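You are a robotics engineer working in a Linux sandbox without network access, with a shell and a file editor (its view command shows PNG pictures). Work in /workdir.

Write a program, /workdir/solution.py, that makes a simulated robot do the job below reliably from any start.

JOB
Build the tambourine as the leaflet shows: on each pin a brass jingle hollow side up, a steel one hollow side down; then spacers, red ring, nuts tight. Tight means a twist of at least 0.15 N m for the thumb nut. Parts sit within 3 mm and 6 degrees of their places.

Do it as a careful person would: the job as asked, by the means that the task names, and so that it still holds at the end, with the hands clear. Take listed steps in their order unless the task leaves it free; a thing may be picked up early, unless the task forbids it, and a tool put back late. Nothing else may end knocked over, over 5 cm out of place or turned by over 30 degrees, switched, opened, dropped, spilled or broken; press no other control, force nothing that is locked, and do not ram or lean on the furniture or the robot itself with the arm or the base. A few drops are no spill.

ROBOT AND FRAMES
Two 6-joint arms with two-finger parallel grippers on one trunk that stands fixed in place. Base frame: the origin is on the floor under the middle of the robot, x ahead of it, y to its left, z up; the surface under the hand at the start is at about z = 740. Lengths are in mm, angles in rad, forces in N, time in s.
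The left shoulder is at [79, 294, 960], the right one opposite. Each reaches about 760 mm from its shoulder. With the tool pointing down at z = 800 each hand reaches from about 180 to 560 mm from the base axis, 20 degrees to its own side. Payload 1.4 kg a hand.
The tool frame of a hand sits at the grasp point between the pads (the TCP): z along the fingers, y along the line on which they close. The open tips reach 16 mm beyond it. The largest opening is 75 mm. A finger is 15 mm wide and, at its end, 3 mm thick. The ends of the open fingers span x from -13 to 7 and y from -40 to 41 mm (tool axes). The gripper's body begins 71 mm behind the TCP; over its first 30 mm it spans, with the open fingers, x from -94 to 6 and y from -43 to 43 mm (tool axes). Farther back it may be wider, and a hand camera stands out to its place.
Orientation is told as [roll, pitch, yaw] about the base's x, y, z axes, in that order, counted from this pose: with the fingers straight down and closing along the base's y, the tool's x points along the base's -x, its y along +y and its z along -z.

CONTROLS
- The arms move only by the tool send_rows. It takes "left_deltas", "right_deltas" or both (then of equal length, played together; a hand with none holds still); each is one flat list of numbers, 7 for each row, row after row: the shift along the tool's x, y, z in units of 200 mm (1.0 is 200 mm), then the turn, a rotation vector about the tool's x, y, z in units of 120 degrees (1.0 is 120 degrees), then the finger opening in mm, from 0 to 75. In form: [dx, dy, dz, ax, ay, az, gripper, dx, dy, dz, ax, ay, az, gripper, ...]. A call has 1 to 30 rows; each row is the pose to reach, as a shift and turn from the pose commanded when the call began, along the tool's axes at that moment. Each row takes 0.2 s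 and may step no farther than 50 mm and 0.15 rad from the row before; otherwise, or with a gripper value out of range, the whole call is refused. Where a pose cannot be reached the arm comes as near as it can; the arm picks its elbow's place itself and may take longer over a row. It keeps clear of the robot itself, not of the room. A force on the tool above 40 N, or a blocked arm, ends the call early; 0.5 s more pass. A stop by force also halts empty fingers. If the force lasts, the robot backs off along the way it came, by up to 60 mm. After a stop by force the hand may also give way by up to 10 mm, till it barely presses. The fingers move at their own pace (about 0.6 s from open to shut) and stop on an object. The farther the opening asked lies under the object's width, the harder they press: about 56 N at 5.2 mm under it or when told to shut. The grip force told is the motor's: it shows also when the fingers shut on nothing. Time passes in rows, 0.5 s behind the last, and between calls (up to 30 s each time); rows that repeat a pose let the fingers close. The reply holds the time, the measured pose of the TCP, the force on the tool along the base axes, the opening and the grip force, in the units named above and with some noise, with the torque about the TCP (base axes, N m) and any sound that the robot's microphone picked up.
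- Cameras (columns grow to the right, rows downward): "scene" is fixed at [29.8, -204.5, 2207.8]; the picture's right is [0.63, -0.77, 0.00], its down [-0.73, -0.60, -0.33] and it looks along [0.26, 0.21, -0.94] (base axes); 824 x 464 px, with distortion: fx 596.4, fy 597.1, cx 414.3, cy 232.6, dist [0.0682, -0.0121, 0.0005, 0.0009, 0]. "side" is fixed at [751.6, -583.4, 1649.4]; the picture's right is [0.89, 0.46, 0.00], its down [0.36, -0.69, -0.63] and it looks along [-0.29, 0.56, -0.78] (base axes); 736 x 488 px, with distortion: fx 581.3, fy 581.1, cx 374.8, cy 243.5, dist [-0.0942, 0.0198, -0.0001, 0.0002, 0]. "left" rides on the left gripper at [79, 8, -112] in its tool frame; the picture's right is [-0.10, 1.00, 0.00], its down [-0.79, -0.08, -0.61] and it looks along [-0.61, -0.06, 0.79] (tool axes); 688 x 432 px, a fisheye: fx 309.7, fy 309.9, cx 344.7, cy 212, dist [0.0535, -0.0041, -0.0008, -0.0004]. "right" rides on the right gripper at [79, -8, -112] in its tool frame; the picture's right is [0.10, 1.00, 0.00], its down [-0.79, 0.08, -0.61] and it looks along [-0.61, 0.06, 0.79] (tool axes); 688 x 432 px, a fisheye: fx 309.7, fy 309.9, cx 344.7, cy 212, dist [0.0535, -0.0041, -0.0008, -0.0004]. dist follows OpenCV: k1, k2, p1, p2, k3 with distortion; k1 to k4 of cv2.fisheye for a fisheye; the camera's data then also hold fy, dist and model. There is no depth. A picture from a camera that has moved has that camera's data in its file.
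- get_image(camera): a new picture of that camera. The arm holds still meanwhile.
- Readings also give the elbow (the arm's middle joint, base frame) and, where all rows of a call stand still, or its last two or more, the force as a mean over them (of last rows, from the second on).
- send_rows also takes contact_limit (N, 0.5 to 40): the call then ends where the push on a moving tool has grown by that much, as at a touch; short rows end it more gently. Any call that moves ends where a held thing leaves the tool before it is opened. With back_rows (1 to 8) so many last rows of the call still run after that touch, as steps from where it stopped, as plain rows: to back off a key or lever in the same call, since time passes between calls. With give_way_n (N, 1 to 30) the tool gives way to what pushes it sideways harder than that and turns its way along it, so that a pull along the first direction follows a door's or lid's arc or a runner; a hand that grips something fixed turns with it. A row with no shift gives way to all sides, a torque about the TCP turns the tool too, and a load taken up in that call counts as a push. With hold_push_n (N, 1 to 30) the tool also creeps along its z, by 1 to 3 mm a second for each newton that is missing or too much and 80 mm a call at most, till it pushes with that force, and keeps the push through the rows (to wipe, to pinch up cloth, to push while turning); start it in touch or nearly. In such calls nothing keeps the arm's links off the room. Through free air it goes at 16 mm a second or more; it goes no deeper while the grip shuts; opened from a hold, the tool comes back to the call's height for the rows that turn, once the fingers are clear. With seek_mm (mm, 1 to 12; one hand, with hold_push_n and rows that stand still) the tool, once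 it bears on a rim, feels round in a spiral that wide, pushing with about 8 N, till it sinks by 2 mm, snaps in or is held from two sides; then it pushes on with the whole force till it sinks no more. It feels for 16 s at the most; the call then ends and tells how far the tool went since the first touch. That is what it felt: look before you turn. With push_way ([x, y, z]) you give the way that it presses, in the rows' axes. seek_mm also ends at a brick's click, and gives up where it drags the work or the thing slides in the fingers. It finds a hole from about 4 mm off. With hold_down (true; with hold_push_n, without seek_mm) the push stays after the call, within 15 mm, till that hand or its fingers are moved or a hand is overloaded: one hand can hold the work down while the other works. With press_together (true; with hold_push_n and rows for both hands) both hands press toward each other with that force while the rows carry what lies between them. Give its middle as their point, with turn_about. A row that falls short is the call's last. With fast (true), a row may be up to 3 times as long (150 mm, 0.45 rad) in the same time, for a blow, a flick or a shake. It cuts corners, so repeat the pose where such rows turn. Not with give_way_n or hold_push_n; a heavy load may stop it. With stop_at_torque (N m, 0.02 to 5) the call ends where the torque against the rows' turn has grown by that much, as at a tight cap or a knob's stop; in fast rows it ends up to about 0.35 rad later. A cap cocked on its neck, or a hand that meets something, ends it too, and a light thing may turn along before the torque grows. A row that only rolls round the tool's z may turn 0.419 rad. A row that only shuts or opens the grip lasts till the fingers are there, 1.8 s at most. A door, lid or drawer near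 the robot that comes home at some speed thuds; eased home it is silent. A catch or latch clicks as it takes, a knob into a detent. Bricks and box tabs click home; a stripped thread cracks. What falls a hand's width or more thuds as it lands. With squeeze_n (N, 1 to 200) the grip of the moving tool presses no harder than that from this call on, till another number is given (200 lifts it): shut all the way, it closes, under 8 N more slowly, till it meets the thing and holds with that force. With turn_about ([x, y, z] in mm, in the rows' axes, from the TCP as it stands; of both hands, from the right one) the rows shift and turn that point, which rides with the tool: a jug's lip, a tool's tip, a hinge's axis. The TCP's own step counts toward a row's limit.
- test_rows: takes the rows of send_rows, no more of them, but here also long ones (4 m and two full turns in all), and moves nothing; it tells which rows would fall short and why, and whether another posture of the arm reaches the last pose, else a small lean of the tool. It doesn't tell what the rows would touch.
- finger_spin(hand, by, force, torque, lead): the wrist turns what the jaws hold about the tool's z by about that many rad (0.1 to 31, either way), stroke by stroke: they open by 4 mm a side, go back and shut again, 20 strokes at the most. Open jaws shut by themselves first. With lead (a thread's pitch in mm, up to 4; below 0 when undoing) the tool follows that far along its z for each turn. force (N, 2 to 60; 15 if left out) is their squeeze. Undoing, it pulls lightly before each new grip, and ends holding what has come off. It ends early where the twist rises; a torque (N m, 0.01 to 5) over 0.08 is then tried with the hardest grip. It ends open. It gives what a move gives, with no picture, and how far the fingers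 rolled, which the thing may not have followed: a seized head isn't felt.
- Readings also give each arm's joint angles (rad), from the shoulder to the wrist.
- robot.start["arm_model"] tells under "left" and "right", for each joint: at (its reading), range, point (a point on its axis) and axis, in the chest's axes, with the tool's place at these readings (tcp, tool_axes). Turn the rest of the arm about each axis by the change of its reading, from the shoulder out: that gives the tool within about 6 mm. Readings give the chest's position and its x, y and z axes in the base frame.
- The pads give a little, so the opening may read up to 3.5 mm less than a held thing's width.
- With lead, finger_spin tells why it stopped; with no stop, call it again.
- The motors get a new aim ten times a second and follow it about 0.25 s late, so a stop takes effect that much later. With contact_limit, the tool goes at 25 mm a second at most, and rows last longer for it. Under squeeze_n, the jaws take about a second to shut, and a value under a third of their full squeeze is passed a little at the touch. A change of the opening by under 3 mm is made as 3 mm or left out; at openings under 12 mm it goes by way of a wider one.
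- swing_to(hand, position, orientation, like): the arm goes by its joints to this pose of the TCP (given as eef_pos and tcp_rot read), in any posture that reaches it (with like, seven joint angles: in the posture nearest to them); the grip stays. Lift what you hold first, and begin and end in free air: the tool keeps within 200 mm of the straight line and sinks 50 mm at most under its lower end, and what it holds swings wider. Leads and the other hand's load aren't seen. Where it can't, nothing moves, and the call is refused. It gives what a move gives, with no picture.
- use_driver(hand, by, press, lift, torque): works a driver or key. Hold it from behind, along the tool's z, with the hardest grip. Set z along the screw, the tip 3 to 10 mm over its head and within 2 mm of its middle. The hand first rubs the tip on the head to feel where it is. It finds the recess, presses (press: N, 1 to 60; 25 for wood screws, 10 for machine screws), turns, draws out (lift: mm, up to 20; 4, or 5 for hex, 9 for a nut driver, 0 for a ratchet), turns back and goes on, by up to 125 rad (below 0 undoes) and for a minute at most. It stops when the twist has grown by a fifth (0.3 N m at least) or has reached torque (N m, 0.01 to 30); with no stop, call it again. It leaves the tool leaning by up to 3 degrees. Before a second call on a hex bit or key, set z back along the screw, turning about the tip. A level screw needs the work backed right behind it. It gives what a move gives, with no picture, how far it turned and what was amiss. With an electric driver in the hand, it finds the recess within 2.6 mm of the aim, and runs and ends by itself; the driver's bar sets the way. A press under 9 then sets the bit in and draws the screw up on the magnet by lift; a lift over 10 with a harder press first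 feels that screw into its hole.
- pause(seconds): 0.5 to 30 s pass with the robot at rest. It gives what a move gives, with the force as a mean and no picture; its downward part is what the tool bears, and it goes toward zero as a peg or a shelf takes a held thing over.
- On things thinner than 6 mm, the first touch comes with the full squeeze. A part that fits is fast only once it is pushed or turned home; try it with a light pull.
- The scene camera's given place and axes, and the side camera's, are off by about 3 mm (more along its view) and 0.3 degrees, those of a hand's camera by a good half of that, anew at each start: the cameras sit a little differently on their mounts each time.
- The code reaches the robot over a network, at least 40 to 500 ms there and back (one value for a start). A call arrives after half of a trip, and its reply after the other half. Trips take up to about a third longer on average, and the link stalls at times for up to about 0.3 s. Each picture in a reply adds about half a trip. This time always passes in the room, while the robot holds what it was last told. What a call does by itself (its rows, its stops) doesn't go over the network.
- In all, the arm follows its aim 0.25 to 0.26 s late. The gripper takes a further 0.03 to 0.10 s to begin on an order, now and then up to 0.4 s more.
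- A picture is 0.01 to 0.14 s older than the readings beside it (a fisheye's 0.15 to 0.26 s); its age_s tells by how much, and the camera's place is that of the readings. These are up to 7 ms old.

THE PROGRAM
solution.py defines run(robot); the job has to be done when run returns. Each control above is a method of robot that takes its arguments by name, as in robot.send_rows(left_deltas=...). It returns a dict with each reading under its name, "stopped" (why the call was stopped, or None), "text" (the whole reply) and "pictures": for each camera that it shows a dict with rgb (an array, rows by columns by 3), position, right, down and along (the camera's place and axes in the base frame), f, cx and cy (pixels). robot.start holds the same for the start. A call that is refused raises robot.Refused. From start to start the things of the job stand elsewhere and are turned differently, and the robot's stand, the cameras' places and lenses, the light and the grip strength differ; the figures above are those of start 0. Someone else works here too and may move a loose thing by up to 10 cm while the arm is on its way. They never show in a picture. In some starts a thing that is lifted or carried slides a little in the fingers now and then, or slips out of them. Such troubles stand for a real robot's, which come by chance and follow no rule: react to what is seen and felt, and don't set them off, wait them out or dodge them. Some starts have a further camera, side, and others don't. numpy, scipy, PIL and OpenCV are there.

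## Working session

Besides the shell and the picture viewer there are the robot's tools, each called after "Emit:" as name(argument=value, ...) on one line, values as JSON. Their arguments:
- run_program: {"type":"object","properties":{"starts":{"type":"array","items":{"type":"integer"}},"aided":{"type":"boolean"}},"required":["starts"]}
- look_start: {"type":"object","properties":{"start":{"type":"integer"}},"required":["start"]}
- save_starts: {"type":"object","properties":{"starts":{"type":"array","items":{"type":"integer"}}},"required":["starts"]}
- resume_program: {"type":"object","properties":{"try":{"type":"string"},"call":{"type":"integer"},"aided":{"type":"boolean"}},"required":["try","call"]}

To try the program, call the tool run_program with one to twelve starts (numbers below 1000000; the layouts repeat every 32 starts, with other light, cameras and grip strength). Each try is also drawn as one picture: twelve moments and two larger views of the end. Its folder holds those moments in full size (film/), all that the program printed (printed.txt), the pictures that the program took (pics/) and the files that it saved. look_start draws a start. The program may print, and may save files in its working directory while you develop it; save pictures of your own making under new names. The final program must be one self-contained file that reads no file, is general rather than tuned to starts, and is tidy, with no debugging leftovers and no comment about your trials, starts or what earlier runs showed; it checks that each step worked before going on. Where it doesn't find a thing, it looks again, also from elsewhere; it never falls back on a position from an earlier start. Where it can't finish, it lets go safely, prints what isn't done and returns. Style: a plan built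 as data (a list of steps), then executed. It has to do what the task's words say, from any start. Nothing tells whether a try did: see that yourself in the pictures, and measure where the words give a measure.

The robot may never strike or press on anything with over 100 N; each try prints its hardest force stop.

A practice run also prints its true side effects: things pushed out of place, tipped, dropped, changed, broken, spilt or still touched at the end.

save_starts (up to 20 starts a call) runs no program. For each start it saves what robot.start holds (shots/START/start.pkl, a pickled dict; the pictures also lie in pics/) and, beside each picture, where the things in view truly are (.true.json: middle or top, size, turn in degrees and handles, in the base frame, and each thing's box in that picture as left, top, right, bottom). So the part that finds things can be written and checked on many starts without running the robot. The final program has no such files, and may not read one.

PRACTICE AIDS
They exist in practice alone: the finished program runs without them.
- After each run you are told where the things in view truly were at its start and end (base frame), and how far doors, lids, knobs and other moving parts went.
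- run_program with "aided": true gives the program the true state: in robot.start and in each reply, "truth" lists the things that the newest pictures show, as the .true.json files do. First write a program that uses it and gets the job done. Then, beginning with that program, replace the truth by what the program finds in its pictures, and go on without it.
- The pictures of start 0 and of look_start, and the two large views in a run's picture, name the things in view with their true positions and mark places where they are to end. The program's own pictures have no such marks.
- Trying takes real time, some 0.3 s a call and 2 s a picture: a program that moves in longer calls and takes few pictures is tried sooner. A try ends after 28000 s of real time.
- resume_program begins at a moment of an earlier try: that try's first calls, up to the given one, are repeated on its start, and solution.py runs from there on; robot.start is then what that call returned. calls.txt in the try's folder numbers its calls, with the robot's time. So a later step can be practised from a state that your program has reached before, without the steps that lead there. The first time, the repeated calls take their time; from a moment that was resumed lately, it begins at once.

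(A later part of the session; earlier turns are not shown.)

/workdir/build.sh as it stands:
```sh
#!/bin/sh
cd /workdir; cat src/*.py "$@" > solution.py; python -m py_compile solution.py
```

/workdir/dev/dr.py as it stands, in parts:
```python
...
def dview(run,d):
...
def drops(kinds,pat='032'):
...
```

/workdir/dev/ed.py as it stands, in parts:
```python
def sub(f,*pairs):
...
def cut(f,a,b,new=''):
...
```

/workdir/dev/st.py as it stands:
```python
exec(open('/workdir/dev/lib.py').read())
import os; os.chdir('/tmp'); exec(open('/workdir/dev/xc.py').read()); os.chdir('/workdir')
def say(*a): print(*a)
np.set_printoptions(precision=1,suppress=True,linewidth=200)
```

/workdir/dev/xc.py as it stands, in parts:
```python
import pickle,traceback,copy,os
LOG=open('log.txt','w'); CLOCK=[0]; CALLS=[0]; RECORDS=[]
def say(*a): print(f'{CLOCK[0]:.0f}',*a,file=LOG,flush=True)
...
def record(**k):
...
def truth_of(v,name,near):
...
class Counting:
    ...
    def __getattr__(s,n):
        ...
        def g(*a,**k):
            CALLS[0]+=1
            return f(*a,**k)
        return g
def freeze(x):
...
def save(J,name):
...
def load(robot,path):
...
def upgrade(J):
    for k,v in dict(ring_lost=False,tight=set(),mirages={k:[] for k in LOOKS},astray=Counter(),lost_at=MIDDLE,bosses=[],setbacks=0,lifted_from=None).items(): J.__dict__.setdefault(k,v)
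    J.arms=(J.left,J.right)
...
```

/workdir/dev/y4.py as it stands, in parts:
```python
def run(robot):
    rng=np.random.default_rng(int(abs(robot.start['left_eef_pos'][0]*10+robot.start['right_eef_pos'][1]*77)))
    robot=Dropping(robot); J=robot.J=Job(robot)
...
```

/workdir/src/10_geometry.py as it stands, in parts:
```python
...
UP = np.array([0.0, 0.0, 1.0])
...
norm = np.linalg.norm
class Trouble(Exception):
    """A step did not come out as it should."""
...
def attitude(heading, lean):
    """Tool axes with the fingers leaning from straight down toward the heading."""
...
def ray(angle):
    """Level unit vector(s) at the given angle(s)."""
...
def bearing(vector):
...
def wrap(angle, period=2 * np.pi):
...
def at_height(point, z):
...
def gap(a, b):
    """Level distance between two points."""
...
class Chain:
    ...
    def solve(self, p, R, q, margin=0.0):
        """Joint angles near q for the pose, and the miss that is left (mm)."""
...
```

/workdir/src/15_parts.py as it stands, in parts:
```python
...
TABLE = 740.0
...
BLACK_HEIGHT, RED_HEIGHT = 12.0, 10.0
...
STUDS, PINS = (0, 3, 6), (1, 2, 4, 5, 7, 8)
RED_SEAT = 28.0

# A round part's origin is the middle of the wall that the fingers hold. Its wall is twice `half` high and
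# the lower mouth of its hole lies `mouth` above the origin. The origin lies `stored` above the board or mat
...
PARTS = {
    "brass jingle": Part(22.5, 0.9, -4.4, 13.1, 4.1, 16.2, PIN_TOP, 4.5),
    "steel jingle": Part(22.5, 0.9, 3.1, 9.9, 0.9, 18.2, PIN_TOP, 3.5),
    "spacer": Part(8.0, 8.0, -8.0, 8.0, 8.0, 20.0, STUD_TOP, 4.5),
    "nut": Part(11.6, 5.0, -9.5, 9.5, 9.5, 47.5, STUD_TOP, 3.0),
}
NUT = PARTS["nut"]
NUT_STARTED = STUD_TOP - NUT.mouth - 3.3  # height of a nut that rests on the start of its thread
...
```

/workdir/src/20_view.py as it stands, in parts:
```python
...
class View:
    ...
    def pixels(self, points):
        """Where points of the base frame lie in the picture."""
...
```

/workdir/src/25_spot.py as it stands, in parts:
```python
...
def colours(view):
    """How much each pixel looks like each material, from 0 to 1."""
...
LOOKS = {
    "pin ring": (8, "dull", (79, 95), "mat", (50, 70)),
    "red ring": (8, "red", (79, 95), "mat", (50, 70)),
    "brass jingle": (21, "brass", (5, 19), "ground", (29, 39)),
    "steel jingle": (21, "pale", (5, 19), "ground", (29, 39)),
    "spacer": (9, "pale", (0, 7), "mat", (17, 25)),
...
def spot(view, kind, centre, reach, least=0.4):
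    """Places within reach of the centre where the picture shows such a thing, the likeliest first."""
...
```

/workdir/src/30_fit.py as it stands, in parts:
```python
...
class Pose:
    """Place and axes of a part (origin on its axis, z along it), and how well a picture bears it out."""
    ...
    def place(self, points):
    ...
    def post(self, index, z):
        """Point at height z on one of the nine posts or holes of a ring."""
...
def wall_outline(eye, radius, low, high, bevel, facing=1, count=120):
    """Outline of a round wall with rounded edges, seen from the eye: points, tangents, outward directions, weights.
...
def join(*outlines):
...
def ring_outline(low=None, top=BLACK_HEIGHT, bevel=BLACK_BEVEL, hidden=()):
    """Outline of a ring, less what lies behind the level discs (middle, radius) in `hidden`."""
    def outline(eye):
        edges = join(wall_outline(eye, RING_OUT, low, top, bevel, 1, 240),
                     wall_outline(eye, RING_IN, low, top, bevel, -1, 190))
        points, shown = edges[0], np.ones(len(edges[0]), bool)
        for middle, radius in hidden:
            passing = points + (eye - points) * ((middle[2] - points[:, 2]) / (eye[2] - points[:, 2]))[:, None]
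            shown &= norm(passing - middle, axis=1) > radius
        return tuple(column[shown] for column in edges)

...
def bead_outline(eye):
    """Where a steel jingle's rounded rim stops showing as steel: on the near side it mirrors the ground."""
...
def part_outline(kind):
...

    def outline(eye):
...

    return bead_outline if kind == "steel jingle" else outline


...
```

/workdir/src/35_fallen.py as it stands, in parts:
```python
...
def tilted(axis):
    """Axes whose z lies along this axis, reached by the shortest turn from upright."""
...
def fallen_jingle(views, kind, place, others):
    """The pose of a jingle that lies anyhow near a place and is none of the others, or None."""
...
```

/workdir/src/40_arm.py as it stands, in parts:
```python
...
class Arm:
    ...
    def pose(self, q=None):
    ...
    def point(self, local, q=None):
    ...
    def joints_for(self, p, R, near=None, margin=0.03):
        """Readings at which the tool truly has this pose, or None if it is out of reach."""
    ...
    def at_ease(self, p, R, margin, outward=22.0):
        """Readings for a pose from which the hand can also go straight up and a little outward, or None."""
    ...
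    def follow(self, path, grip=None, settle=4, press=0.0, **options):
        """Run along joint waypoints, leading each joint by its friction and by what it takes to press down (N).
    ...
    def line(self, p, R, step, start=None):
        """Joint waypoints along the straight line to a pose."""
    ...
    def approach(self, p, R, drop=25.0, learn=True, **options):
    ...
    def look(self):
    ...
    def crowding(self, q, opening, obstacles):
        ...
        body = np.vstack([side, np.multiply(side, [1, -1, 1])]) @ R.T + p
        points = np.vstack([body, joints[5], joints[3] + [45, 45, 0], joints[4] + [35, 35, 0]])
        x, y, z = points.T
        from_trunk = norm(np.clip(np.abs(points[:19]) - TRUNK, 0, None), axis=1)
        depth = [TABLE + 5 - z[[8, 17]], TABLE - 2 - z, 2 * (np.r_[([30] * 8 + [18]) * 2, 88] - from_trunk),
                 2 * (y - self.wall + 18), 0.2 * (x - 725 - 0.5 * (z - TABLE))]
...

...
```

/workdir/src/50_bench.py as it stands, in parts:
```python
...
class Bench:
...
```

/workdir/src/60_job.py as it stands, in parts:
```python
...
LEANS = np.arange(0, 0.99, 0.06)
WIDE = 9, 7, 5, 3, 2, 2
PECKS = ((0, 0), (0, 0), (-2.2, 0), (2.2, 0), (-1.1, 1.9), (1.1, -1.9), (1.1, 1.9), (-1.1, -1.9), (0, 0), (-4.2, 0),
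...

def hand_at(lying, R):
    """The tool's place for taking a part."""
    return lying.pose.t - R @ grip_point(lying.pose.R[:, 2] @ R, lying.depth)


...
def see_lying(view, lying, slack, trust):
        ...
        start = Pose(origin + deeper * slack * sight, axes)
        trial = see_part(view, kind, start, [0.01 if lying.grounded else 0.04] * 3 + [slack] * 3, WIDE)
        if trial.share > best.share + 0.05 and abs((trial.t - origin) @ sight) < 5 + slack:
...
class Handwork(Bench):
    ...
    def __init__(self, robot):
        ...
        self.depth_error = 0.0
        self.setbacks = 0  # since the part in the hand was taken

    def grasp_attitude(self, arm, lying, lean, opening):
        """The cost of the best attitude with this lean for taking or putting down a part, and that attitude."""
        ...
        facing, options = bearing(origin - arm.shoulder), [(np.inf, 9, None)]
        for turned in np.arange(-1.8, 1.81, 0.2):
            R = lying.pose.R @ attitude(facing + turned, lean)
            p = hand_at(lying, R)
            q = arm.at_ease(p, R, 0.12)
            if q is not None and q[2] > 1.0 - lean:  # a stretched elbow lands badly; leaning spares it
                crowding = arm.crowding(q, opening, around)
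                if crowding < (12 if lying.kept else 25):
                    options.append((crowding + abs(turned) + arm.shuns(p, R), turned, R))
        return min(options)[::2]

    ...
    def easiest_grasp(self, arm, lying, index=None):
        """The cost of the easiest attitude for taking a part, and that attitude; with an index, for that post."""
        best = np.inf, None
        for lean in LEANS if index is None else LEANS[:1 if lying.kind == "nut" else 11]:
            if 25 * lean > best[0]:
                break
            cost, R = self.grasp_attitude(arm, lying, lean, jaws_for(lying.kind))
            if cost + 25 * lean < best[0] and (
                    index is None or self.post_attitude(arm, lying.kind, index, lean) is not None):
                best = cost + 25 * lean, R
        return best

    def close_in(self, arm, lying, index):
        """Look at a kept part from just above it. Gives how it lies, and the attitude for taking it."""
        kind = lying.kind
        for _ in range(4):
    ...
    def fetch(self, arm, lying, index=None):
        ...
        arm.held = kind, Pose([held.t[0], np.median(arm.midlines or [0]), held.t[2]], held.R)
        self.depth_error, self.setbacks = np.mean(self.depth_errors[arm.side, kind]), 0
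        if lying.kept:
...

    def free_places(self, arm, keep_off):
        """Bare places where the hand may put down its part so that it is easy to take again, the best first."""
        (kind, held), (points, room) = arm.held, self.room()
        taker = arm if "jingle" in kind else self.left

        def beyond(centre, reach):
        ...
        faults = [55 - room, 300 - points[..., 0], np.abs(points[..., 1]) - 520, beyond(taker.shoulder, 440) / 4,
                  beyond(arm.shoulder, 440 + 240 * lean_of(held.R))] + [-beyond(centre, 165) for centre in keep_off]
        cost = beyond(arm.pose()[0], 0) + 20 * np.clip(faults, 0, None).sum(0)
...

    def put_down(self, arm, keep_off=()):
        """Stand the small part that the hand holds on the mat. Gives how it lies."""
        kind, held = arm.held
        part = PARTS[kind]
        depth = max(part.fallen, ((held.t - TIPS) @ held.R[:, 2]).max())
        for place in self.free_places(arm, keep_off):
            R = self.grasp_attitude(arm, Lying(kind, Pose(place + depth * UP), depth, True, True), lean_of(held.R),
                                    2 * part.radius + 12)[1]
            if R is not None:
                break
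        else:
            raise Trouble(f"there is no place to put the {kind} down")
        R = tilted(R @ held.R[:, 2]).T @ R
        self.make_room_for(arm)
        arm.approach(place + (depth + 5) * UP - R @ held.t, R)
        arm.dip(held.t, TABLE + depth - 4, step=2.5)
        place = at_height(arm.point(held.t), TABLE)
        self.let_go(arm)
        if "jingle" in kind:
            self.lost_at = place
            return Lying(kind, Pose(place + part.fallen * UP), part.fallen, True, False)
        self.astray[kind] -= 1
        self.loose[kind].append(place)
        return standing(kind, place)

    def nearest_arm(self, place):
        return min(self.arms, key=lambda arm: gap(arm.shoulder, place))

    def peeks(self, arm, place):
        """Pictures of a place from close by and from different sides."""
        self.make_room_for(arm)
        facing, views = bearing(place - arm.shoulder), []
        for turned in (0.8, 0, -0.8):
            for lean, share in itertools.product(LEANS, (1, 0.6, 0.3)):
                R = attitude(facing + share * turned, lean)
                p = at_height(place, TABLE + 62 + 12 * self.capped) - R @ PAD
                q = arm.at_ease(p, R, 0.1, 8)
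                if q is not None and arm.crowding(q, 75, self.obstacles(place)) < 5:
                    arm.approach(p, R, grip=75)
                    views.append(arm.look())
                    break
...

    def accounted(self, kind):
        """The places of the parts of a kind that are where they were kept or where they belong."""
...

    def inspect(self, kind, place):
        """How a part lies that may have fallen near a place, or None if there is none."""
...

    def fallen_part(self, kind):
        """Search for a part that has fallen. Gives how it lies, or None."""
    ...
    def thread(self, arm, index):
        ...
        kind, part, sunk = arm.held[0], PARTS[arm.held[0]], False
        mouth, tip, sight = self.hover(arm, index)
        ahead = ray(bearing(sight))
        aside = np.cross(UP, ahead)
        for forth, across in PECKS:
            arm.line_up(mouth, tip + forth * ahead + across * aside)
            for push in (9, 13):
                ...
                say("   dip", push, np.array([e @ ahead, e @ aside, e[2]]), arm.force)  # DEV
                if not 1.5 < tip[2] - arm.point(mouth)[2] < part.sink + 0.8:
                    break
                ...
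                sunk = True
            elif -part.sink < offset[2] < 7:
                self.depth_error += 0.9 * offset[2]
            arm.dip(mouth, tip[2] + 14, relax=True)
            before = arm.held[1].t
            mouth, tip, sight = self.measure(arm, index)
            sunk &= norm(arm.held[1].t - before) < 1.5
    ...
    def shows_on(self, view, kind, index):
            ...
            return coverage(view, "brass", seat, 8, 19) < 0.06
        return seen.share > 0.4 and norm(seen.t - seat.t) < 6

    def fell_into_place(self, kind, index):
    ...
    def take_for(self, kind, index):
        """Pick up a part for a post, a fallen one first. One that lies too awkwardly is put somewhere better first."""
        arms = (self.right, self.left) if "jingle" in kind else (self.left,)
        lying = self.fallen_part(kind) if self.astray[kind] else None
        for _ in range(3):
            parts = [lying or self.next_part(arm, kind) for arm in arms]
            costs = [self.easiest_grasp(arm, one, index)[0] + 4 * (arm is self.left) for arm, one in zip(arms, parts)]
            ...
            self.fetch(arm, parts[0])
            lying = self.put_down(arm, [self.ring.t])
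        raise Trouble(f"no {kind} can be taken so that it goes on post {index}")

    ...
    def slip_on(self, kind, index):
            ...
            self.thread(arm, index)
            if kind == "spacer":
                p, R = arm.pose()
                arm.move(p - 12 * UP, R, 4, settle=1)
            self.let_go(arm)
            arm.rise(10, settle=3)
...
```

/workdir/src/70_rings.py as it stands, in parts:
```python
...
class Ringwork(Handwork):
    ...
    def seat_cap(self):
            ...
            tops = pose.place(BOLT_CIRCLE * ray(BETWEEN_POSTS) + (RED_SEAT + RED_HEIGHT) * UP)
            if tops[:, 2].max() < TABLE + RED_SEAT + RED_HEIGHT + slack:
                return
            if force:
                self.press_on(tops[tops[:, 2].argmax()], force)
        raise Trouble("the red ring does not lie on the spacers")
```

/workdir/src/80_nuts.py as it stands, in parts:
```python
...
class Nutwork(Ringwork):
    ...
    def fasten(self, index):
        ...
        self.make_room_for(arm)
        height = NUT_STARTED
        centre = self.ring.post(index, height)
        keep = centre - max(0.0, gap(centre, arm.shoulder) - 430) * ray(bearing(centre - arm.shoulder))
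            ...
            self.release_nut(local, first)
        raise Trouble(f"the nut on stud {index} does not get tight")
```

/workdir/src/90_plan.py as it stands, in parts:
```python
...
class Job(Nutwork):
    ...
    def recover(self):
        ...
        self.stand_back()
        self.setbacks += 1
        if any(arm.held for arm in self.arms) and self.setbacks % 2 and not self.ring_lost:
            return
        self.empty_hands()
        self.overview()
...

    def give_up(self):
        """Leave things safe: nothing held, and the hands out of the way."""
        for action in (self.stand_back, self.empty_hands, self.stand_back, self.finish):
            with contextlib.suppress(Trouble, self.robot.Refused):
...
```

View /tmp/a.png

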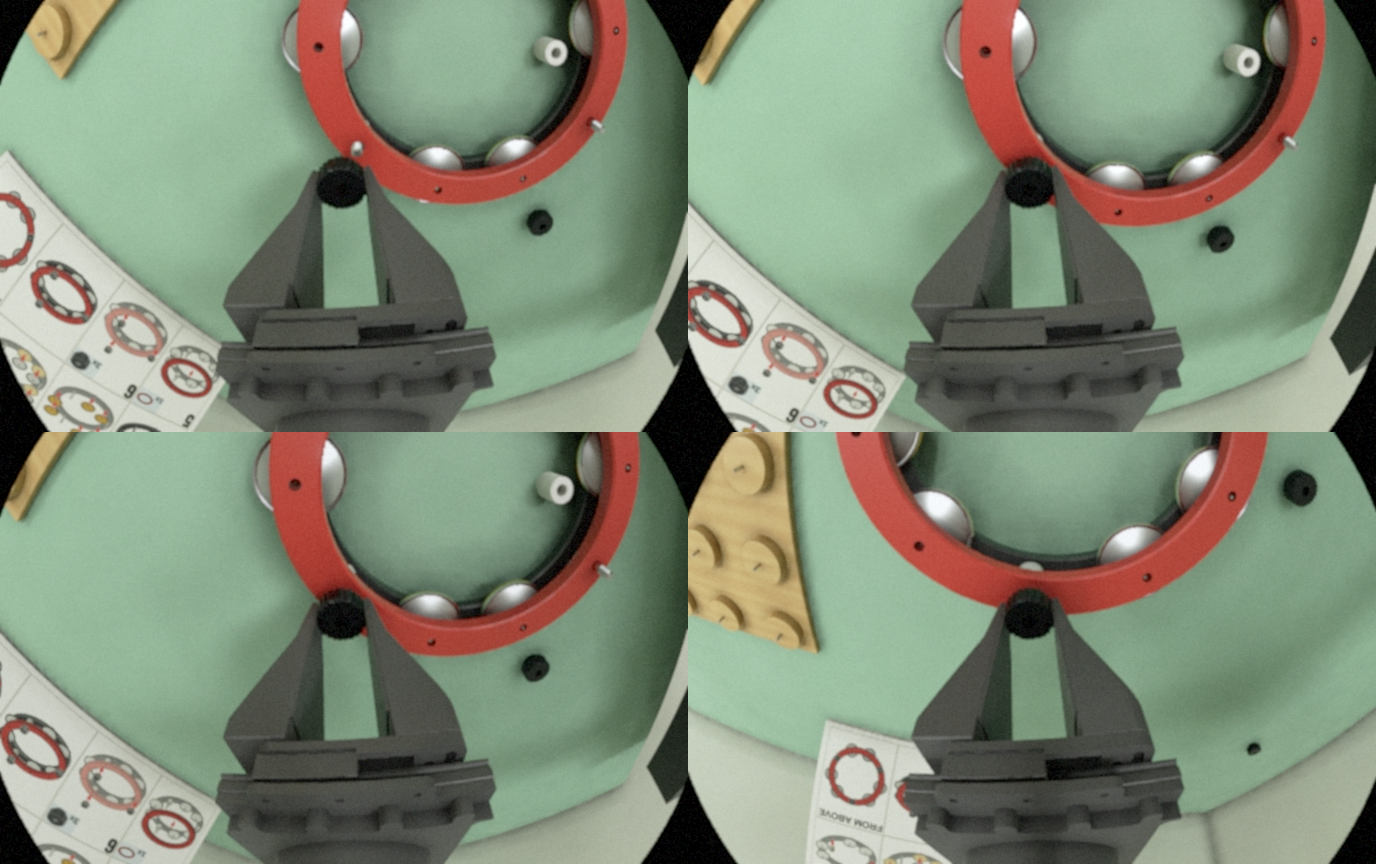

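```bash
cd /workdir; cat >> src/35_fallen.py <<'E'


def silhouette_match(view, kind, pose):
    """How much of the part's colour its silhouette covers, less what else, and where near the pose it does best."""
    rim = ray(np.arange(24) * np.pi / 12)
    middle, size, reach = np.round(view.pixels(pose.t)).astype(int), 44, 24
    shape = np.zeros((2 * size + 1, 2 * size + 1), np.float32)
    for radius, low, high in BODIES[kind]:
        corners = view.pixels(pose.place(np.vstack([radius * rim + low * UP, radius * rim + high * UP])))
        hull = cv2.convexHull(np.round(16 * (corners - middle + size)).astype(np.int32))
        cv2.fillConvexPoly(shape, hull, 1, shift=4)
    evidence = (2 * view.colours[LOOKS[kind][1]] - 1) * view.free
    patch = cv2.getRectSubPix(evidence.astype(np.float32), (2 * (size + reach) + 1,) * 2, middle.tolist())
    _, score, _, best = cv2.minMaxLoc(cv2.matchTemplate(patch, shape, cv2.TM_CCORR))
    rates = np.array([view.pixels(pose.t + step) - view.pixels(pose.t) for step in np.eye(3)[:2]]).T
    area = np.pi * (PARTS[kind].radius * view.focal[0] / norm(pose.t - view.p)) ** 2
    return score / area, pose.t + [*np.linalg.solve(rates, np.subtract(best, reach)), 0]


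def fallen_block(views, kind, place):
    """The pose of a spacer or nut that lies anyhow on the mat near a place."""
    part, options = PARTS[kind], []
    ways = [(UP, part.fallen), (-UP, part.half)] + [(axis, part.radius) for axis in ray(np.arange(36) * np.pi / 18)]
    for axis, height in ways:
        scores, places = zip(*(silhouette_match(view, kind, Pose(place + height * UP, tilted(axis))) for view in views))
        options.append(Pose(np.median(places, axis=0), tilted(axis), np.mean(scores)))
    say("  block", np.array([options[0].share, options[1].share, max(o.share for o in options[2:])]) * 100)  # DEV
    return max(options, key=lambda pose: pose.share)
E
cat >> src/15_parts.py <<'E'
# The cylinders (radius, lowest and highest z) that make up a spacer and a nut.
BODIES = {"spacer": [(7.8, -7.8, 7.8)], "nut": [(11.4, -4.8, 4.8), (7.0, -9.5, 0.0)]}
E
cat > dev/i5.py <<'E'
exec(open('/workdir/dev/dr.py').read())
import time
lab={k:'side' for k in '14:8 19:6 2:5 3:8 9:6 10:9'.split()}; lab.update({k:'FLIP' for k in '13:6 14:7 14:9 19:7'.split()})
def say(*a): global S; S=a[1]
for kind in('nut','spacer'):
  for run,n,d in drops([kind]):
    V=[dview(run,x) for x in d['views']]
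    s=[p for v in V for p,_ in spot(v,kind,d['place'],60.,.1)[:1]]
    if not s: print(run[9:],n,'none'); continue
    t0=time.time(); p=fallen_block(V,kind,np.median(s,axis=0)); print(kind,f'{run[9:]}:{n}',len(V),lab.get(f'{run[9:]}:{n}','up'),S,p.R[:,2],'%.1f'%(time.time()-t0))
E
python dev/i5.py
```

```text
nut 10:7 3 up [84.8 87.6 76.9] [ 0. -0. -1.] 0.2
nut 10:9 3 side [55.6 61.2 70.6] [ 1.  -0.2 -0. ] 0.2
nut 13:6 3 FLIP [74.7 81.4 78.5] [ 0. -0. -1.] 0.2
nut 13:8 3 up [102.6 109.3  96.3] [ 0. -0. -1.] 0.2
nut 14:7 3 FLIP [71.2 79.  76.3] [ 0. -0. -1.] 0.2
nut 14:9 3 FLIP [72.4 80.8 78.5] [ 0. -0. -1.] 0.2
nut 19:7 3 FLIP [72.8 81.1 78.9] [ 0. -0. -1.] 0.2
nut 19:9 3 up [77.5 83.2 80.3] [ 0. -0. -1.] 0.2
nut 2:6 3 up [ 93.2 100.4  88.9] [ 0. -0. -1.] 0.2
nut 3:7 3 up [81.1 88.9 83.2] [ 0. -0. -1.] 0.2
nut 3:9 3 up [92.3 99.1 88.4] [ 0. -0. -1.] 0.2
nut 5:5 3 up [55.7 62.6 64. ] [-0.9  0.5  0. ] 0.2
nut 5:7 3 up [83.7 90.3 84.6] [ 0. -0. -1.] 0.2
nut 7:8 3 up [89.  97.4 87.9] [ 0. -0. -1.] 0.2
nut 9:7 3 up [ 98.2 102.3  92.8] [ 0. -0. -1.] 0.2
nut 9:9 3 up [90.1 98.2 87.3] [ 0. -0. -1.] 0.2
spacer 10:6 3 up [125.7 125.7 109.2] [ 0. -0.  1.] 0.2
spacer 10:8 3 up [129.9 129.9 114.7] [ 0. -0.  1.] 0.2
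spacer 13:5 3 up [122.2 122.2 103.1] [ 0. -0.  1.] 0.1
spacer 13:7 3 up [124.4 124.4 107.7] [ 0. -0.  1.] 0.2
spacer 14:6 3 up [64.3 64.3 55.5] [ 0. -0.  1.] 0.2
spacer 14:8 3 side [128.2 128.2 145.3] [-0.6 -0.8  0. ] 0.2
spacer 19:6 3 side [124.7 124.7 139. ] [ 0.9 -0.3  0. ] 0.2
spacer 19:8 3 up [111.8 111.8  96.9] [ 0. -0.  1.] 0.2
spacer 2:5 3 side [128.2 128.2 147.5] [-0.8  0.6 -0. ] 0.2
spacer 3:6 3 up [107.4 107.4  95.2] [ 0. -0.  1.] 0.2
spacer 3:8 3 side [126.7 126.7 149.1] [0.5 0.9 0. ] 0.2
spacer 5:4 1 up [84.4 84.4 79.1] [ 0. -0.  1.] 0.0
spacer 5:6 3 up [108.8 108.8  92.4] [ 0. -0.  1.] 0.2
spacer 7:5 3 up [108.7 108.7  92.4] [ 0. -0.  1.] 0.1
spacer 7:7 3 up [115.5 115.5  96. ] [ 0. -0.  1.] 0.2
spacer 9:6 1 side [111.8 111.8 132. ] [ 0.9 -0.3  0. ] 0.1
spacer 9:8 3 up [114.1 114.1  98.9] [ 0. -0.  1.] 0.2
```

```bash
cd /workdir; cp -r src /tmp/src_039; python - <<'E'
exec(open('dev/ed.py').read())
sub('src/15_parts.py',('STUD_TOP, 3.0),','STUD_TOP, 1.9),'))
sub('src/30_fit.py',('''    def outline(eye):
        points, along, outward, _ = wall_outline(eye, radius, -half, half, bevel, 1, int(40 + 3.5 * radius))
''','''    def from_above(eye):
        if kind == "steel jingle":
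            return bead_outline(eye)
        points, along, outward, _ = wall_outline(eye, radius, -half, half, bevel, 1, int(40 + 3.5 * radius))
'''),('''    return bead_outline if kind == "steel jingle" else outline
''','''    def outline(eye):
        mirror = np.array([1, 1, np.copysign(1, eye[2])])
        *lines, weights = from_above(eye * mirror)
        return *(line * mirror for line in lines), weights

    return outline
'''))
sub('src/40_arm.py',('''        points = np.vstack([body, joints[5], joints[3] + [45, 45, 0], joints[4] + [35, 35, 0]])
''','''        points = np.vstack([body, joints[5], p + R @ self.mount[0], joints[3] + [45, 45, 0], joints[4] + [35, 35, 0]])
'''),('np.abs(points[:19])','np.abs(points[:20])'),('* 2, 88]','* 2, 88, 56]'))
f='src/60_job.py'
sub(f,('''WIDE = 9''','''LEAST_LEAN, MOST_LEAN = -0.6, 0.84  # between these the hand stays well clear of the mat that its fingertips touch
THREADING_LEAN = {"brass jingle": 0.61, "steel jingle": 0.61, "spacer": 0.31, "nut": 0.01}  # the most that will do
TURNS, CROSSWISE = np.arange(-1.8, 1.81, 0.2), np.array([-1.6, -1.4, -1.2, 1.2, 1.4, 1.6])
WIDE = 9'''),
('''def hand_at(lying, R):
    """The tool's place for taking a part."""
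    return lying.pose.t - R @ grip_point(lying.pose.R[:, 2] @ R, lying.depth)
''','''def upright(pose):
    return pose.R[2, 2] > 0.5


def footing(pose):
    """The axes in which a grip on a part is planned: its own, turned up, or upright ones if it lies on its side."""
    axis = pose.R[:, 2]
    return tilted(np.sign(axis[2]) * axis) if abs(axis[2]) > 0.5 else np.eye(3)


def hand_at(lying, R):
    """The tool's place for taking a part."""
    return lying.pose.t - R @ grip_point(footing(lying.pose)[:, 2] @ R, lying.depth)


def way_down(kind, axis):
    """For a part held with this axis (in the tool's axes): the lean that puts it down most nearly upright, the
    quarter turns that it then lacks, and the angle through which it has to settle by itself.
    """
    for quarters in (0, 1, -1, 2):
        lean = wrap(np.arctan2(-axis[0], -axis[2]) - quarters * np.pi / 2, np.pi if kind == "spacer" else 2 * np.pi)
        if LEAST_LEAN - 0.3 < lean < MOST_LEAN + 0.3:
            break
    allowed = np.clip(lean, LEAST_LEAN, MOST_LEAN)
    return allowed, quarters, abs(lean - allowed)
'''),
('''[0.01 if lying.grounded else 0.04] * 3 + [slack] * 3''','''[0.01 if lying.grounded else 0.04] * 2 + [0.05] + [slack] * 3'''),
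('''        self.setbacks = 0  # since the part in the hand was taken
''','''        self.second_try = False  # whether a step that goes wrong may go on with what the hand holds
'''),
('''    def grasp_attitude(self, arm, lying, lean, opening):''','''    def grasp_attitude(self, arm, lying, lean, opening, turns=TURNS):'''),
('''        for turned in np.arange(-1.8, 1.81, 0.2):
            R = lying.pose.R @ attitude(facing + turned, lean)
            p = hand_at(lying, R)
            q = arm.at_ease(p, R, 0.12)
            if q is not None and q[2] > 1.0 - lean:  # a stretched elbow lands badly; leaning spares it
                crowding = arm.crowding(q, opening, around)
                if crowding < (12 if lying.kept else 25):
                    options.append((crowding + abs(turned) + arm.shuns(p, R), turned, R))
''','''        for turned in turns:
            R = footing(lying.pose) @ attitude(facing + turned, lean)
            p, axis = hand_at(lying, R), lying.pose.R[:, 2] @ R
            q = arm.at_ease(p, R, 0.12) if abs(axis[1]) < 0.15 else None
            if q is not None and q[2] > 1.0 - abs(lean):  # a stretched elbow lands badly; leaning spares it
                crowding, (_, quarters, settling) = arm.crowding(q, opening, around), way_down(lying.kind, axis)
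                if crowding < (12 if lying.kept else 25):
                    options.append((crowding + abs(turned) + arm.shuns(p, R) + 30 * abs(axis[1])
                                    + 50 * (abs(quarters) + settling), turned, R))
'''),
('''        best = np.inf, None
        for lean in LEANS if index is None else LEANS[:1 if lying.kind == "nut" else 11]:
            if 25 * lean > best[0]:
                break
            cost, R = self.grasp_attitude(arm, lying, lean, jaws_for(lying.kind))
            if cost + 25 * lean < best[0] and (
                    index is None or self.post_attitude(arm, lying.kind, index, lean) is not None):
                best = cost + 25 * lean, R
        return best
''','''        best = np.inf, None
        if index is None:
            leans = LEANS if upright(lying.pose) else [*LEANS[::2], LEAST_LEAN + 0.1, LEAST_LEAN]
        else:
            leans = LEANS[LEANS < THREADING_LEAN[lying.kind]] if upright(lying.pose) else []
        for lean in leans:
            if 25 * abs(lean) < best[0]:
                cost, R = self.grasp_attitude(arm, lying, lean, jaws_for(lying.kind))
                if cost + 25 * abs(lean) < best[0] and (
                        index is None or self.post_attitude(arm, lying.kind, index, lean) is not None):
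                    best = cost + 25 * abs(lean), R
        return best
'''),
('''self.depth_error, self.setbacks = np.mean(self.depth_errors[arm.side, kind]), 0''','''self.depth_error, self.second_try = np.mean(self.depth_errors[arm.side, kind]), index is not None'''),
('''    def free_places(self, arm, keep_off):''','''    def free_places(self, arm, keep_off, lean):'''),
('''        (kind, held), (points, room) = arm.held, self.room()
        taker = arm if "jingle" in kind else self.left
''','''        taker, (points, room) = arm if "jingle" in arm.held[0] else self.left, self.room()
'''),
('440 + 240 * lean_of(held.R)','440 + 240 * max(lean, 0)'),
)
cut(f,'    def put_down(','    def nearest_arm','''    def put_down(self, arm, keep_off=()):
        """Put the small part that the hand holds on the mat, as nearly upright as can be. Gives how it lies."""
        kind, held = arm.held
        part, (lean, quarters, _) = PARTS[kind], way_down(kind, held.R[:, 2])
        up = attitude(0, lean)[2]
        rise = up @ held.R[:, 2]
        depth = max(part.radius * np.sqrt(1 - min(rise ** 2, 1)) + max(part.fallen * rise, -part.half * rise),
                    ((held.t - TIPS) @ up).max())
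        for place in self.free_places(arm, keep_off, lean):
            R = self.grasp_attitude(arm, Lying(kind, Pose(place + depth * UP), depth, True, True), lean,
                                    2 * part.radius + 12, CROSSWISE if quarters else TURNS)[1]
            if R is not None:
                break
        else:
            raise Trouble(f"there is no place to put the {kind} down")
        say("  put", kind, place, "lean %.2f" % lean, quarters, "depth %.1f" % depth, "heading %.2f" % (bearing(-R[:, 0]) - bearing(place - arm.shoulder)))  # DEV
        self.make_room_for(arm)
        arm.approach(place + (depth + 5) * UP - R @ held.t, R)
        arm.dip(held.t, TABLE + depth - 4, step=2.5)
        if "jingle" in kind and abs(quarters) == 1:
            self.topple(arm, quarters * ray(bearing(R[:, 0])))
        self.lost_at = place = at_height(arm.point(held.t), TABLE)
        self.let_go(arm)
        if "jingle" in kind or abs(rise) < 0.97 or quarters:
            return None
        self.astray[kind] -= 1
        self.loose[kind].append(place)
        return standing(kind, place)

    @staticmethod
    def topple(arm, way):
        """Lay a jingle that stands on its edge over this way; it pivots between the fingers."""
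        (p, R), radius, path = arm.pose(), PARTS[arm.held[0]].radius, [arm.q]
        arm.set_grip(0, 2, squeeze_n=15)
        for angle in np.linspace(0.1, 1.15, 12):
            path += arm.line(p + radius * (np.sin(angle) * way + (np.cos(angle) - 1) * UP), R, 9, path[-1])
        arm.follow(path, settle=0, press=4)
        arm.look()  # DEV

''')
cut(f,'    def peeks(','    def accounted','''    def peeks(self, arm, place, low=False):
        """Pictures of a place from close by and from different sides, from above or from low down."""
        self.make_room_for(arm)
        facing, views = bearing(place - arm.shoulder), []
        leans, height = (LEANS[12:15], 38) if low else (LEANS, 62 + 12 * self.capped)
        for turned in (1.4, 0, -1.4) if low else (0.8, 0, -0.8):
            for lean, share in itertools.product(leans, (1, 0.6, 0.3)):
                R = attitude(facing + share * turned, lean)
                p = at_height(place, TABLE + height) - R @ PAD
                q = arm.at_ease(p, R, 0.1, 8)
                if q is not None and arm.crowding(q, 75, self.obstacles(place)) < 5:
                    arm.approach(p, R, grip=75)
                    views.append(arm.look())
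                    record(peek=low, place=place, call=CALLS[0], p=views[-1].p, R=views[-1].R, tool=views[-1].tool, opening=75, truth=views[-1].truth)  # DEV
                    break
        return views

''')
cut(f,'    def inspect(','    def fallen_part','''    def inspect_block(self, kind, place, views):
        """How a spacer or a nut lies that these pictures show near a place, or None."""
        places = [spotted for view in views for spotted, _ in spot(view, kind, place, 40.0, 0.1)[:1]]
        if not places:
            return None
        pose = fallen_block(views, kind, np.median(places, axis=0))
        if kind == "nut" and abs(pose.R[2, 2]) > 0.5:
            low = self.peeks(self.nearest_arm(place), at_height(pose.t, TABLE), low=True)
            fallen_block(low or views, kind, at_height(pose.t, TABLE))  # DEV
            pose = self.cheat(pose)
        lying = Lying(kind, pose, pose.t[2] - TABLE, True, False)
        seen = max((see_lying(view, lying, 5.0, 0.3) for view in views), key=lambda seen: seen.share)
        say("  inspected", round(seen.share, 2), pose.t, pose.R[:, 2] * 100)  # DEV
        return moved(lying, seen.t) if seen.share > (0.7 if upright(pose) else 0.5) else None

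    def inspect(self, kind, place):
        """How a part lies that may have fallen near a place, or None if there is none."""
        views, part = self.peeks(self.nearest_arm(place), place), PARTS[kind]
        if views and "jingle" not in kind:
            return self.inspect_block(kind, place, views)
        pose = fallen_jingle(views, kind, place, self.accounted(kind)) if views else None
        say("  inspected", pose and (round(pose.share, 2), pose.t, pose.R[:, 2] * 100), views and truth_of(views[0], kind, place))  # DEV
        if pose is None:
            return None
        depth = part.fallen if upright(pose) else JINGLE_HEIGHT - part.fallen
        if lean_of(pose.R) < 0.1 and pose.t[2] < TABLE + depth + 6.5:
            return Lying(kind, Pose(at_height(pose.t, TABLE + depth), tilted(np.sign(pose.R[2, 2]) * UP)), depth, True, False)
        pose.t[2] = max(pose.t[2] - 3 * (kind == "steel jingle"), TABLE + depth + part.radius * lean_of(pose.R) / 2)
        return Lying(kind, pose, min(pose.t[2] - TABLE, 9), False, False)

''')
sub('src/15_parts.py',('RED_SEAT = 28.0\n','RED_SEAT = 28.0\nJINGLE_HEIGHT = 5.0\n'))
sub(f,('''            if not 1.5 < tip[2]''','''            if arm.adrift or not 1.5 < tip[2]''') if 0 else ('''                if not 1.5 < tip[2]''','''                if arm.adrift or not 1.5 < tip[2]'''),
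('''            elif -part.sink < offset[2] < 7:
                self.depth_error += 0.9 * offset[2]
            arm.dip(mouth, tip[2] + 14, relax=True)
            before = arm.held[1].t
''','''            elif arm.adrift:
                arm.shunned += [arm.pose()] * 3
                mouth, tip, sight = self.hover(arm, index)
                continue
            elif -part.sink < offset[2] < 7:
                self.depth_error += 0.9 * offset[2]
            arm.dip(mouth, tip[2] + 14, relax=True)
            before = arm.held[1].t
'''),
('''        mouth, tip, sight = self.hover(arm, index)
        ahead = ray(bearing(sight))
        aside = np.cross(UP, ahead)
        for forth, across in PECKS:
''','''        mouth, tip, sight = self.hover(arm, index)
        for forth, across in PECKS:
            ahead, aside = ray(bearing(sight)), ray(bearing(sight) + np.pi / 2)
'''),
('''        return seen.share > 0.4 and norm(seen.t - seat.t) < 6
''','''        if kind == "spacer":
            return seen.share > 0.62 and gap(seen.t, seat.t) < 4
        return seen.share > 0.4 and norm(seen.t - seat.t) < 6
'''),
('''        """Pick up a part for a post, a fallen one first. One that lies too awkwardly is put somewhere better first."""''',
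 '''        """Pick up a part for a post, a fallen one first. One that lies wrongly or awkwardly is put down better first."""'''),
('''        lying = self.fallen_part(kind) if self.astray[kind] else None
        for _ in range(3):
''','''        lying = self.fallen_part(kind) if self.astray[kind] else None
        for _ in range(6):
'''),
('''            lying = self.put_down(arm, [self.ring.t])
''','''            lying = self.put_down(arm, [self.ring.t]) or self.inspect(kind, self.lost_at)
            if lying is None:
                raise Trouble(f"the {kind} does not show where it was put down")
'''))
sub('src/70_rings.py',('        self.setbacks = 0\n','        self.second_try = True\n'),
('''            if tops[:, 2].max() < TABLE + RED_SEAT + RED_HEIGHT + slack:
                return
''','''            if tops[:, 2].min() < TABLE + RED_SEAT + RED_HEIGHT - 4.5 and lean_of(pose.R) > 0.025:
                raise Trouble("the red ring sags where a spacer should bear it")
            if tops[:, 2].max() < TABLE + RED_SEAT + RED_HEIGHT + slack:
                return
''') if 0 else ('        self.second_try = True\n','        self.second_try = True\n'),
('''            if force:
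                self.press_on''','''            if force:
                self.press_on'''))
sub('src/70_rings.py',('''            if tops[:, 2].max() < TABLE + RED_SEAT + RED_HEIGHT + slack:
                return
''','''            heights = tops[:, 2] - TABLE - RED_SEAT - RED_HEIGHT
            if heights.min() < -4.5 and np.ptp(heights) > 5:
                break
            if heights.max() < slack:
                return
'''),('tops[tops[:, 2].argmax()]','tops[heights.argmax()]'))
f='src/90_plan.py'
sub(f,('''        self.setbacks += 1
        if any(arm.held for arm in self.arms) and self.setbacks % 2 and not self.ring_lost:
            return
''','''        go_on, self.second_try = self.second_try and not self.ring_lost, False
        if go_on and any(arm.held for arm in self.arms):
            return
'''),
('''    def give_up(self):''','''    def release_all(self):
        """Lower what a hand still holds till something bears it, and let it go."""
        for arm in self.arms:
            if arm.held:
                with contextlib.suppress(Trouble):
                    arm.dip(PAD, TABLE + 25, step=3)
                self.let_go(arm, 20)

    def give_up(self):'''),('self.empty_hands, self.stand_back, self.finish','self.empty_hands, self.release_all, self.stand_back, self.finish'))
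f='src/80_nuts.py'
cut(f,'        height = NUT_STARTED\n','        raise Trouble(f"the nut on stud {index} does not get tight")','''        centre, heights = self.ring.post(index, NUT_STARTED), [NUT_STARTED]
        keep = centre - max(0.0, gap(centre, arm.shoulder) - 440) * ray(bearing(centre - arm.shoulder))
        while len(heights) < 11 or np.median(heights[-3:]) < np.median(heights[-10:-7]) - 1:
            first, last = self.stroke_range(centre)
            centre, height = self.grip_nut(index, centre, heights[-1], first)
            heights.append(height)
            local = within(arm.pose(), Pose(centre)).t * [1, 0, 1]
            if height < NUT.seat + 2.5:
                tight = (index in self.tight or self.turn_nut(local, last, 10)) and self.tighten(local, last)
                if tight:
                    self.tight.add(index)
                    return self.release_nut(local, heading_of(arm))
            elif height < NUT_STARTED - 1.5 and gap(keep, centre) > 10:
                self.turn_nut(local, last, 1.5, at_height(keep - centre, 0) * min(0.7, 8 / gap(keep, centre)))
            else:
                self.turn_nut(local, last, 6)
            self.release_nut(local, first)
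''')
sub('dev/xc.py',('setbacks=0','second_try=False'),('''            CALLS[0]+=1
            return f(*a,**k)''','''            CALLS[0]+=1
            if CLOCK[0]>CAP[0]: say('CAPPED'); raise TimeoutError()
            return f(*a,**k)'''),('CALLS=[0];','CALLS=[0]; CAP=[2800];'))
E
./build.sh dev/xc.py dev/xr.py; grep -h "   nut " runs/039_start{0,1,2,3}/log.txt | awk '$3>0.6' | sed 's/\[ */[/' | awk '{printf "%s ",$7}' | tr -d ']' | fold -w 200
```

```text
53.2 52.4 51.9 51.3 50.7 50.1 49.5 48.9 48.5 47.9 52.6 52.2 51.3 50.9 50.1 49.7 49.1 48.5 48.1 47.5 53.1 52.6 52.3 51.4 50.8 50.9 50.2 49.7 49.2 48.5 47.9 47.3 47.3 47.3 47.2 47.7 47.8 52.5 51.8 51.3 
50.7 50.2 49.4 48.9 48.5 47.8 47.1 52.4 51.9 51.4 50.6 50.3 49.5 49. 48.5 47.7 47.4 52.9 52.3 51.9 51.2 50.6 50.1 49.5 48.9 48.2 47.9 47. 46.8 47.2 47. 47.4 47.5 52.7 52.2 51.7 51.3 50.7 50. 49.5 48.8
 48.4 47.7 52.2 52.1 51.6 51. 50.6 50. 49.3 49. 48.1 47.6 47.1 53.9 53.3 52.8 52.5 51.7 51.1 50.7 50. 49.3 48.8 48.5 48.4 48.2 47.5 47.4 46.8 46.9 48.3 48.3 48.5 48.4 47.9 53.1 52.4 52. 51.2 50.8 50. 
49.7 49.1 48.5 48.1 53. 52.5 51.8 51.4 50.8 50.1 49.7 49. 48.8 47.9 53.4 53.4 53. 52.5 51.9 51.5 50.6 50.2 49.4 49. 48.5 48.1 47.5 47.5 47.8 47.7 48. 48.2 
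```

```bash
cd /workdir; ls shots | tr '\n' ' '; cat > /tmp/r.py <<'E'
exec(open('/workdir/dev/st.py').read())
import time
J=load(None,'runs/039_start0/state_16.pkl'); arm=J.left
for k in J.loose: J.loose[k]=[]
print(J.ring.t)
for place in ([300,300],[420,300],[500,300],[600,300],[350,480],[480,150],[343,38]):
  for kind,axis,h in (('nut',-UP,5),('brass jingle',-UP,.9),('nut',ray(0),11.6),('nut',ray(1.57),11.6),('nut',ray(3.14),11.6),('nut',ray(.8),11.6),('spacer',ray(0),8),('spacer',ray(.8),8)):
    l=Lying(kind,Pose([*place,740+h],tilted(axis)),h,True,False); t0=time.time()
    c,R=J.easiest_grasp(arm,l)
    if R is None: print('   --  ',end=' | '); continue
    print('%3.0f %5.2f %4.1f q%d'%(c,np.arctan2(-R[2,0],-R[2,2]),wrap(bearing(-R[:,0])-bearing(l.pose.t-arm.shoulder)),way_down(kind,axis@R)[1]),end=' | ')
  print(place,'%.1fs'%(time.time()-t0))
for s in (0,2,9,15,17):
  J=load(None,f'runs/039_start{s}/state_10.pkl')
  for kind,arm,posts in(('steel jingle',J.right,PINS),('spacer',J.left,STUDS),('nut',J.left,STUDS)):
    print(s,kind,[''.join('-x'[J.post_attitude(arm,kind,i,l) is not None] for l in (0,.15,.3,.45,.6)) for i in posts],end=' ')
  print()
E
python /tmp/r.py
```

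```text
0 1 10 11 12 13 14 15 16 17 18 19 2 20 21 22 23 24 25 26 27 28 29 3 30 31 4 5 6 7 8 9 [337.9  51.5 740. ]
 72 -0.60 -0.0 q1 |  72 -0.60 -0.0 q1 |  22 -0.60 -0.0 q0 |  24 -0.60  1.6 q0 |  50 -0.00 -0.0 q-1 |  22 -0.60  0.8 q0 |  22 -0.60 -0.0 q0 |  22 -0.60  0.8 q0 | [300, 300] 0.0s
 73 -0.60 -1.0 q1 |  73 -0.60 -1.0 q1 |  50 -0.00 -0.0 q1 |  24 -0.60  1.6 q0 |  28  0.84 -0.0 q0 |  25 -0.50  0.8 q0 |  28  0.84 -0.0 q0 |  28  0.84  0.8 q0 | [420, 300] 0.0s
 73 -0.60 -1.4 q1 |  73 -0.60 -1.4 q1 |  50 -0.00 -0.0 q1 |  24 -0.60  1.6 q0 |  28  0.84 -0.0 q0 |  51 -0.00  0.8 q1 |  28  0.84 -0.0 q0 |  28  0.84  0.8 q0 | [500, 300] 0.0s
 78  0.84 -0.0 q-1 |  78  0.84 -0.0 q-1 |  59  0.36 -0.0 q1 |    --   |  28  0.84 -0.0 q0 |  63  0.48  0.8 q1 |  28  0.84 -0.0 q0 |  28  0.84  0.8 q0 | [600, 300] 0.0s
 73 -0.60 -1.0 q1 |  73 -0.60 -1.0 q1 |  52 -0.00 -0.6 q1 |  23 -0.60  1.0 q0 |  29  0.84 -0.6 q0 |  52 -0.00  0.2 q1 |  29  0.84 -0.6 q0 |  29  0.84  0.2 q0 | [350, 480] 0.0s
 73 -0.60 -1.6 q1 |  73 -0.60 -1.4 q1 |  52 -0.00  0.4 q1 |  27 -0.60  1.8 q0 |  33  0.72  0.4 q0 |  53 -0.00  1.2 q1 |  33  0.72  0.4 q0 |  33  0.84  1.0 q0 | [480, 150] 0.1s
 73 -0.60  1.4 q1 |  75 -0.60  1.8 q1 |  52 -0.00  0.8 q1 |  29  0.84 -0.8 q0 |  30  0.84  0.8 q0 |  25 -0.60  1.6 q0 |  30  0.84  0.8 q0 |  25 -0.60  1.6 q0 | [343, 38] 0.1s
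0 steel jingle ['---xx', '--xxx', 'xxxxx', 'xxxxx', 'xxxxx', 'xxxxx'] 0 spacer ['xxxxx', 'xxxxx', 'xxxxx'] 0 nut ['xxxxx', 'xxxxx', 'xxxxx'] 
2 steel jingle ['----x', '---xx', 'xxxxx', 'xxxxx', 'xxxxx', 'xxxxx'] 2 spacer ['xxxxx', 'xxxxx', 'xxxxx'] 2 nut ['xxxxx', 'xxxxx', 'xxxxx'] 
9 steel jingle ['--xxx', 'xxxxx', 'xxxxx', 'xxxxx', 'xxxxx', 'xxxxx'] 9 spacer ['xxxxx', 'xxxxx', 'xxxxx'] 9 nut ['xxxxx', 'xxxxx', 'xxxxx'] 
15 steel jingle ['xxxxx', 'xxxxx', 'xxxxx', 'xxxxx', 'xxxxx', 'xxxxx'] 15 spacer ['xxxxx', 'xxxxx', 'xxxxx'] 15 nut ['xxxxx', 'xxxxx', 'xxxxx'] 
17 steel jingle ['--xxx', 'x-xxx', 'xxxxx', 'xxxxx', 'xxxxx', 'xxxxx'] 17 spacer ['xxxxx', 'xxxxx', 'xxxxx'] 17 nut ['xxxxx', 'xxxxx', 'xxxxx'] 
```

```bash
cd /workdir; cat > dev/y5.py <<'E'
def which(robot):
    d=lambda n:norm(np.subtract(pickle.load(open(f'/workdir/shots/{n}/start.pkl','rb'))['left_eef_pos'],robot.start['left_eef_pos']))
    return min(range(32),key=d)
def neg(l): return l._replace(pose=Pose(l.pose.t,tilted(-l.pose.R[:,2])))
def cheat(J,pose):
    return Pose(at_height(pose.t,TABLE+(9.5 if J.expected>0 else 5)),tilted(J.expected*UP))
Job.cheat=cheat
def roll(J,lying):
    arm=min(J.arms,key=lambda arm:J.easiest_grasp(arm,lying)[0]); J.fetch(arm,lying); return J.put_down(arm,[J.ring.t])
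def near(J,kind):
    arm=J.left if 'jingle' not in kind else J.right
    J.fetch(arm,J.next_part(arm,kind)); l=J.put_down(arm,[J.ring.t])
    if l: J.forget(kind,l.pose.t); J.astray[kind]+=1
    return J.inspect(kind,J.lost_at)
def camera_test(J):
    arm=J.left; points,room=J.room(); c=np.abs(norm(points[...,:2]-arm.shoulder[:2],axis=2)-520)+20*np.clip(90-room,0,None)+np.abs(points[...,1]-300)*.2
    place=at_height(points[np.unravel_index(c.argmin(),c.shape)],TABLE); f=bearing(place-arm.shoulder)
    for lean in (.7,1.0,1.1,1.2):
        R=attitude(f,lean); p=place+80*ray(f)+45*UP-R@TIPS[0]
        if arm.crowding(arm.joints_for(p,R),20,J.obstacles(p))>1: say('crowded',p); continue
        arm.approach(p,R,grip=20)
        for z in (30,20,10,0,-8):
            arm.dip(TIPS[0],TABLE+z,step=2.5); say('CAM',lean,z,'tip %.1f'%(arm.point(TIPS[0])[2]-TABLE),'corner %.1f'%(arm.point(np.array([93,0,-103.]))[2]-TABLE),'lean %.2f'%lean_of(arm.pose()[1]),arm.force,arm.torque*100)
            if arm.point(TIPS[0])[2]-TABLE>z+7: break
        arm.rise(50)
def run(robot):
    n=which(robot); robot=Counting(robot); J=Job(robot); CAP[0]=900
    for step in PLAN[:4]:
        if not perform(J,step): return
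    save(J,'home'); J.expected=1
    group={0:'nut',1:'nut',2:'nut',3:'brass jingle',5:'steel jingle',7:'brass jingle',9:'steel jingle',10:'spacer',11:'spacer'}[n]; say('GROUP',n,group)
    try:
        l=near(J,group)
        if group=='nut':
            say('UNMAKE'); roll(J,neg(l)); l=J.inspect('nut',J.lost_at)
            if roll(J,neg(l)): J.loose['nut'].pop(); J.astray['nut']+=1
            J.expected=-1; say('RIGHT'); save(J,'wrong'); arm=J.take_for('nut',0); l=J.put_down(arm,[J.ring.t]); J.expected=1; J.inspect('nut',l.pose.t)
        elif group=='spacer':
            say('UNMAKE'); R=J.grasp_attitude(J.left,l,-.6,36)[1]; J.easiest_grasp=lambda *a:(0,R); J.fetch(J.left,l); del J.easiest_grasp
            J.left.held='spacer',Pose(J.left.held[1].t,tilted(attitude(0,.84)[2]))
            J.put_down(J.left,[J.ring.t]); J.loose['spacer'].pop(); J.astray['spacer']+=1
            say('RIGHT'); save(J,'wrong'); perform(J,Step('spacer',Job.slip_on,('spacer',0)))
            camera_test(J)
        else:
            say('UNMAKE'); roll(J,neg(l)); say('RIGHT'); save(J,'wrong'); perform(J,Step(group,Job.slip_on,(group,1)))
    except Trouble as e: say('TROUBLE',e)
    J.give_up(); say('DONE')
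E
./build.sh dev/xc.py dev/y5.py
```

```text
(no output)
```

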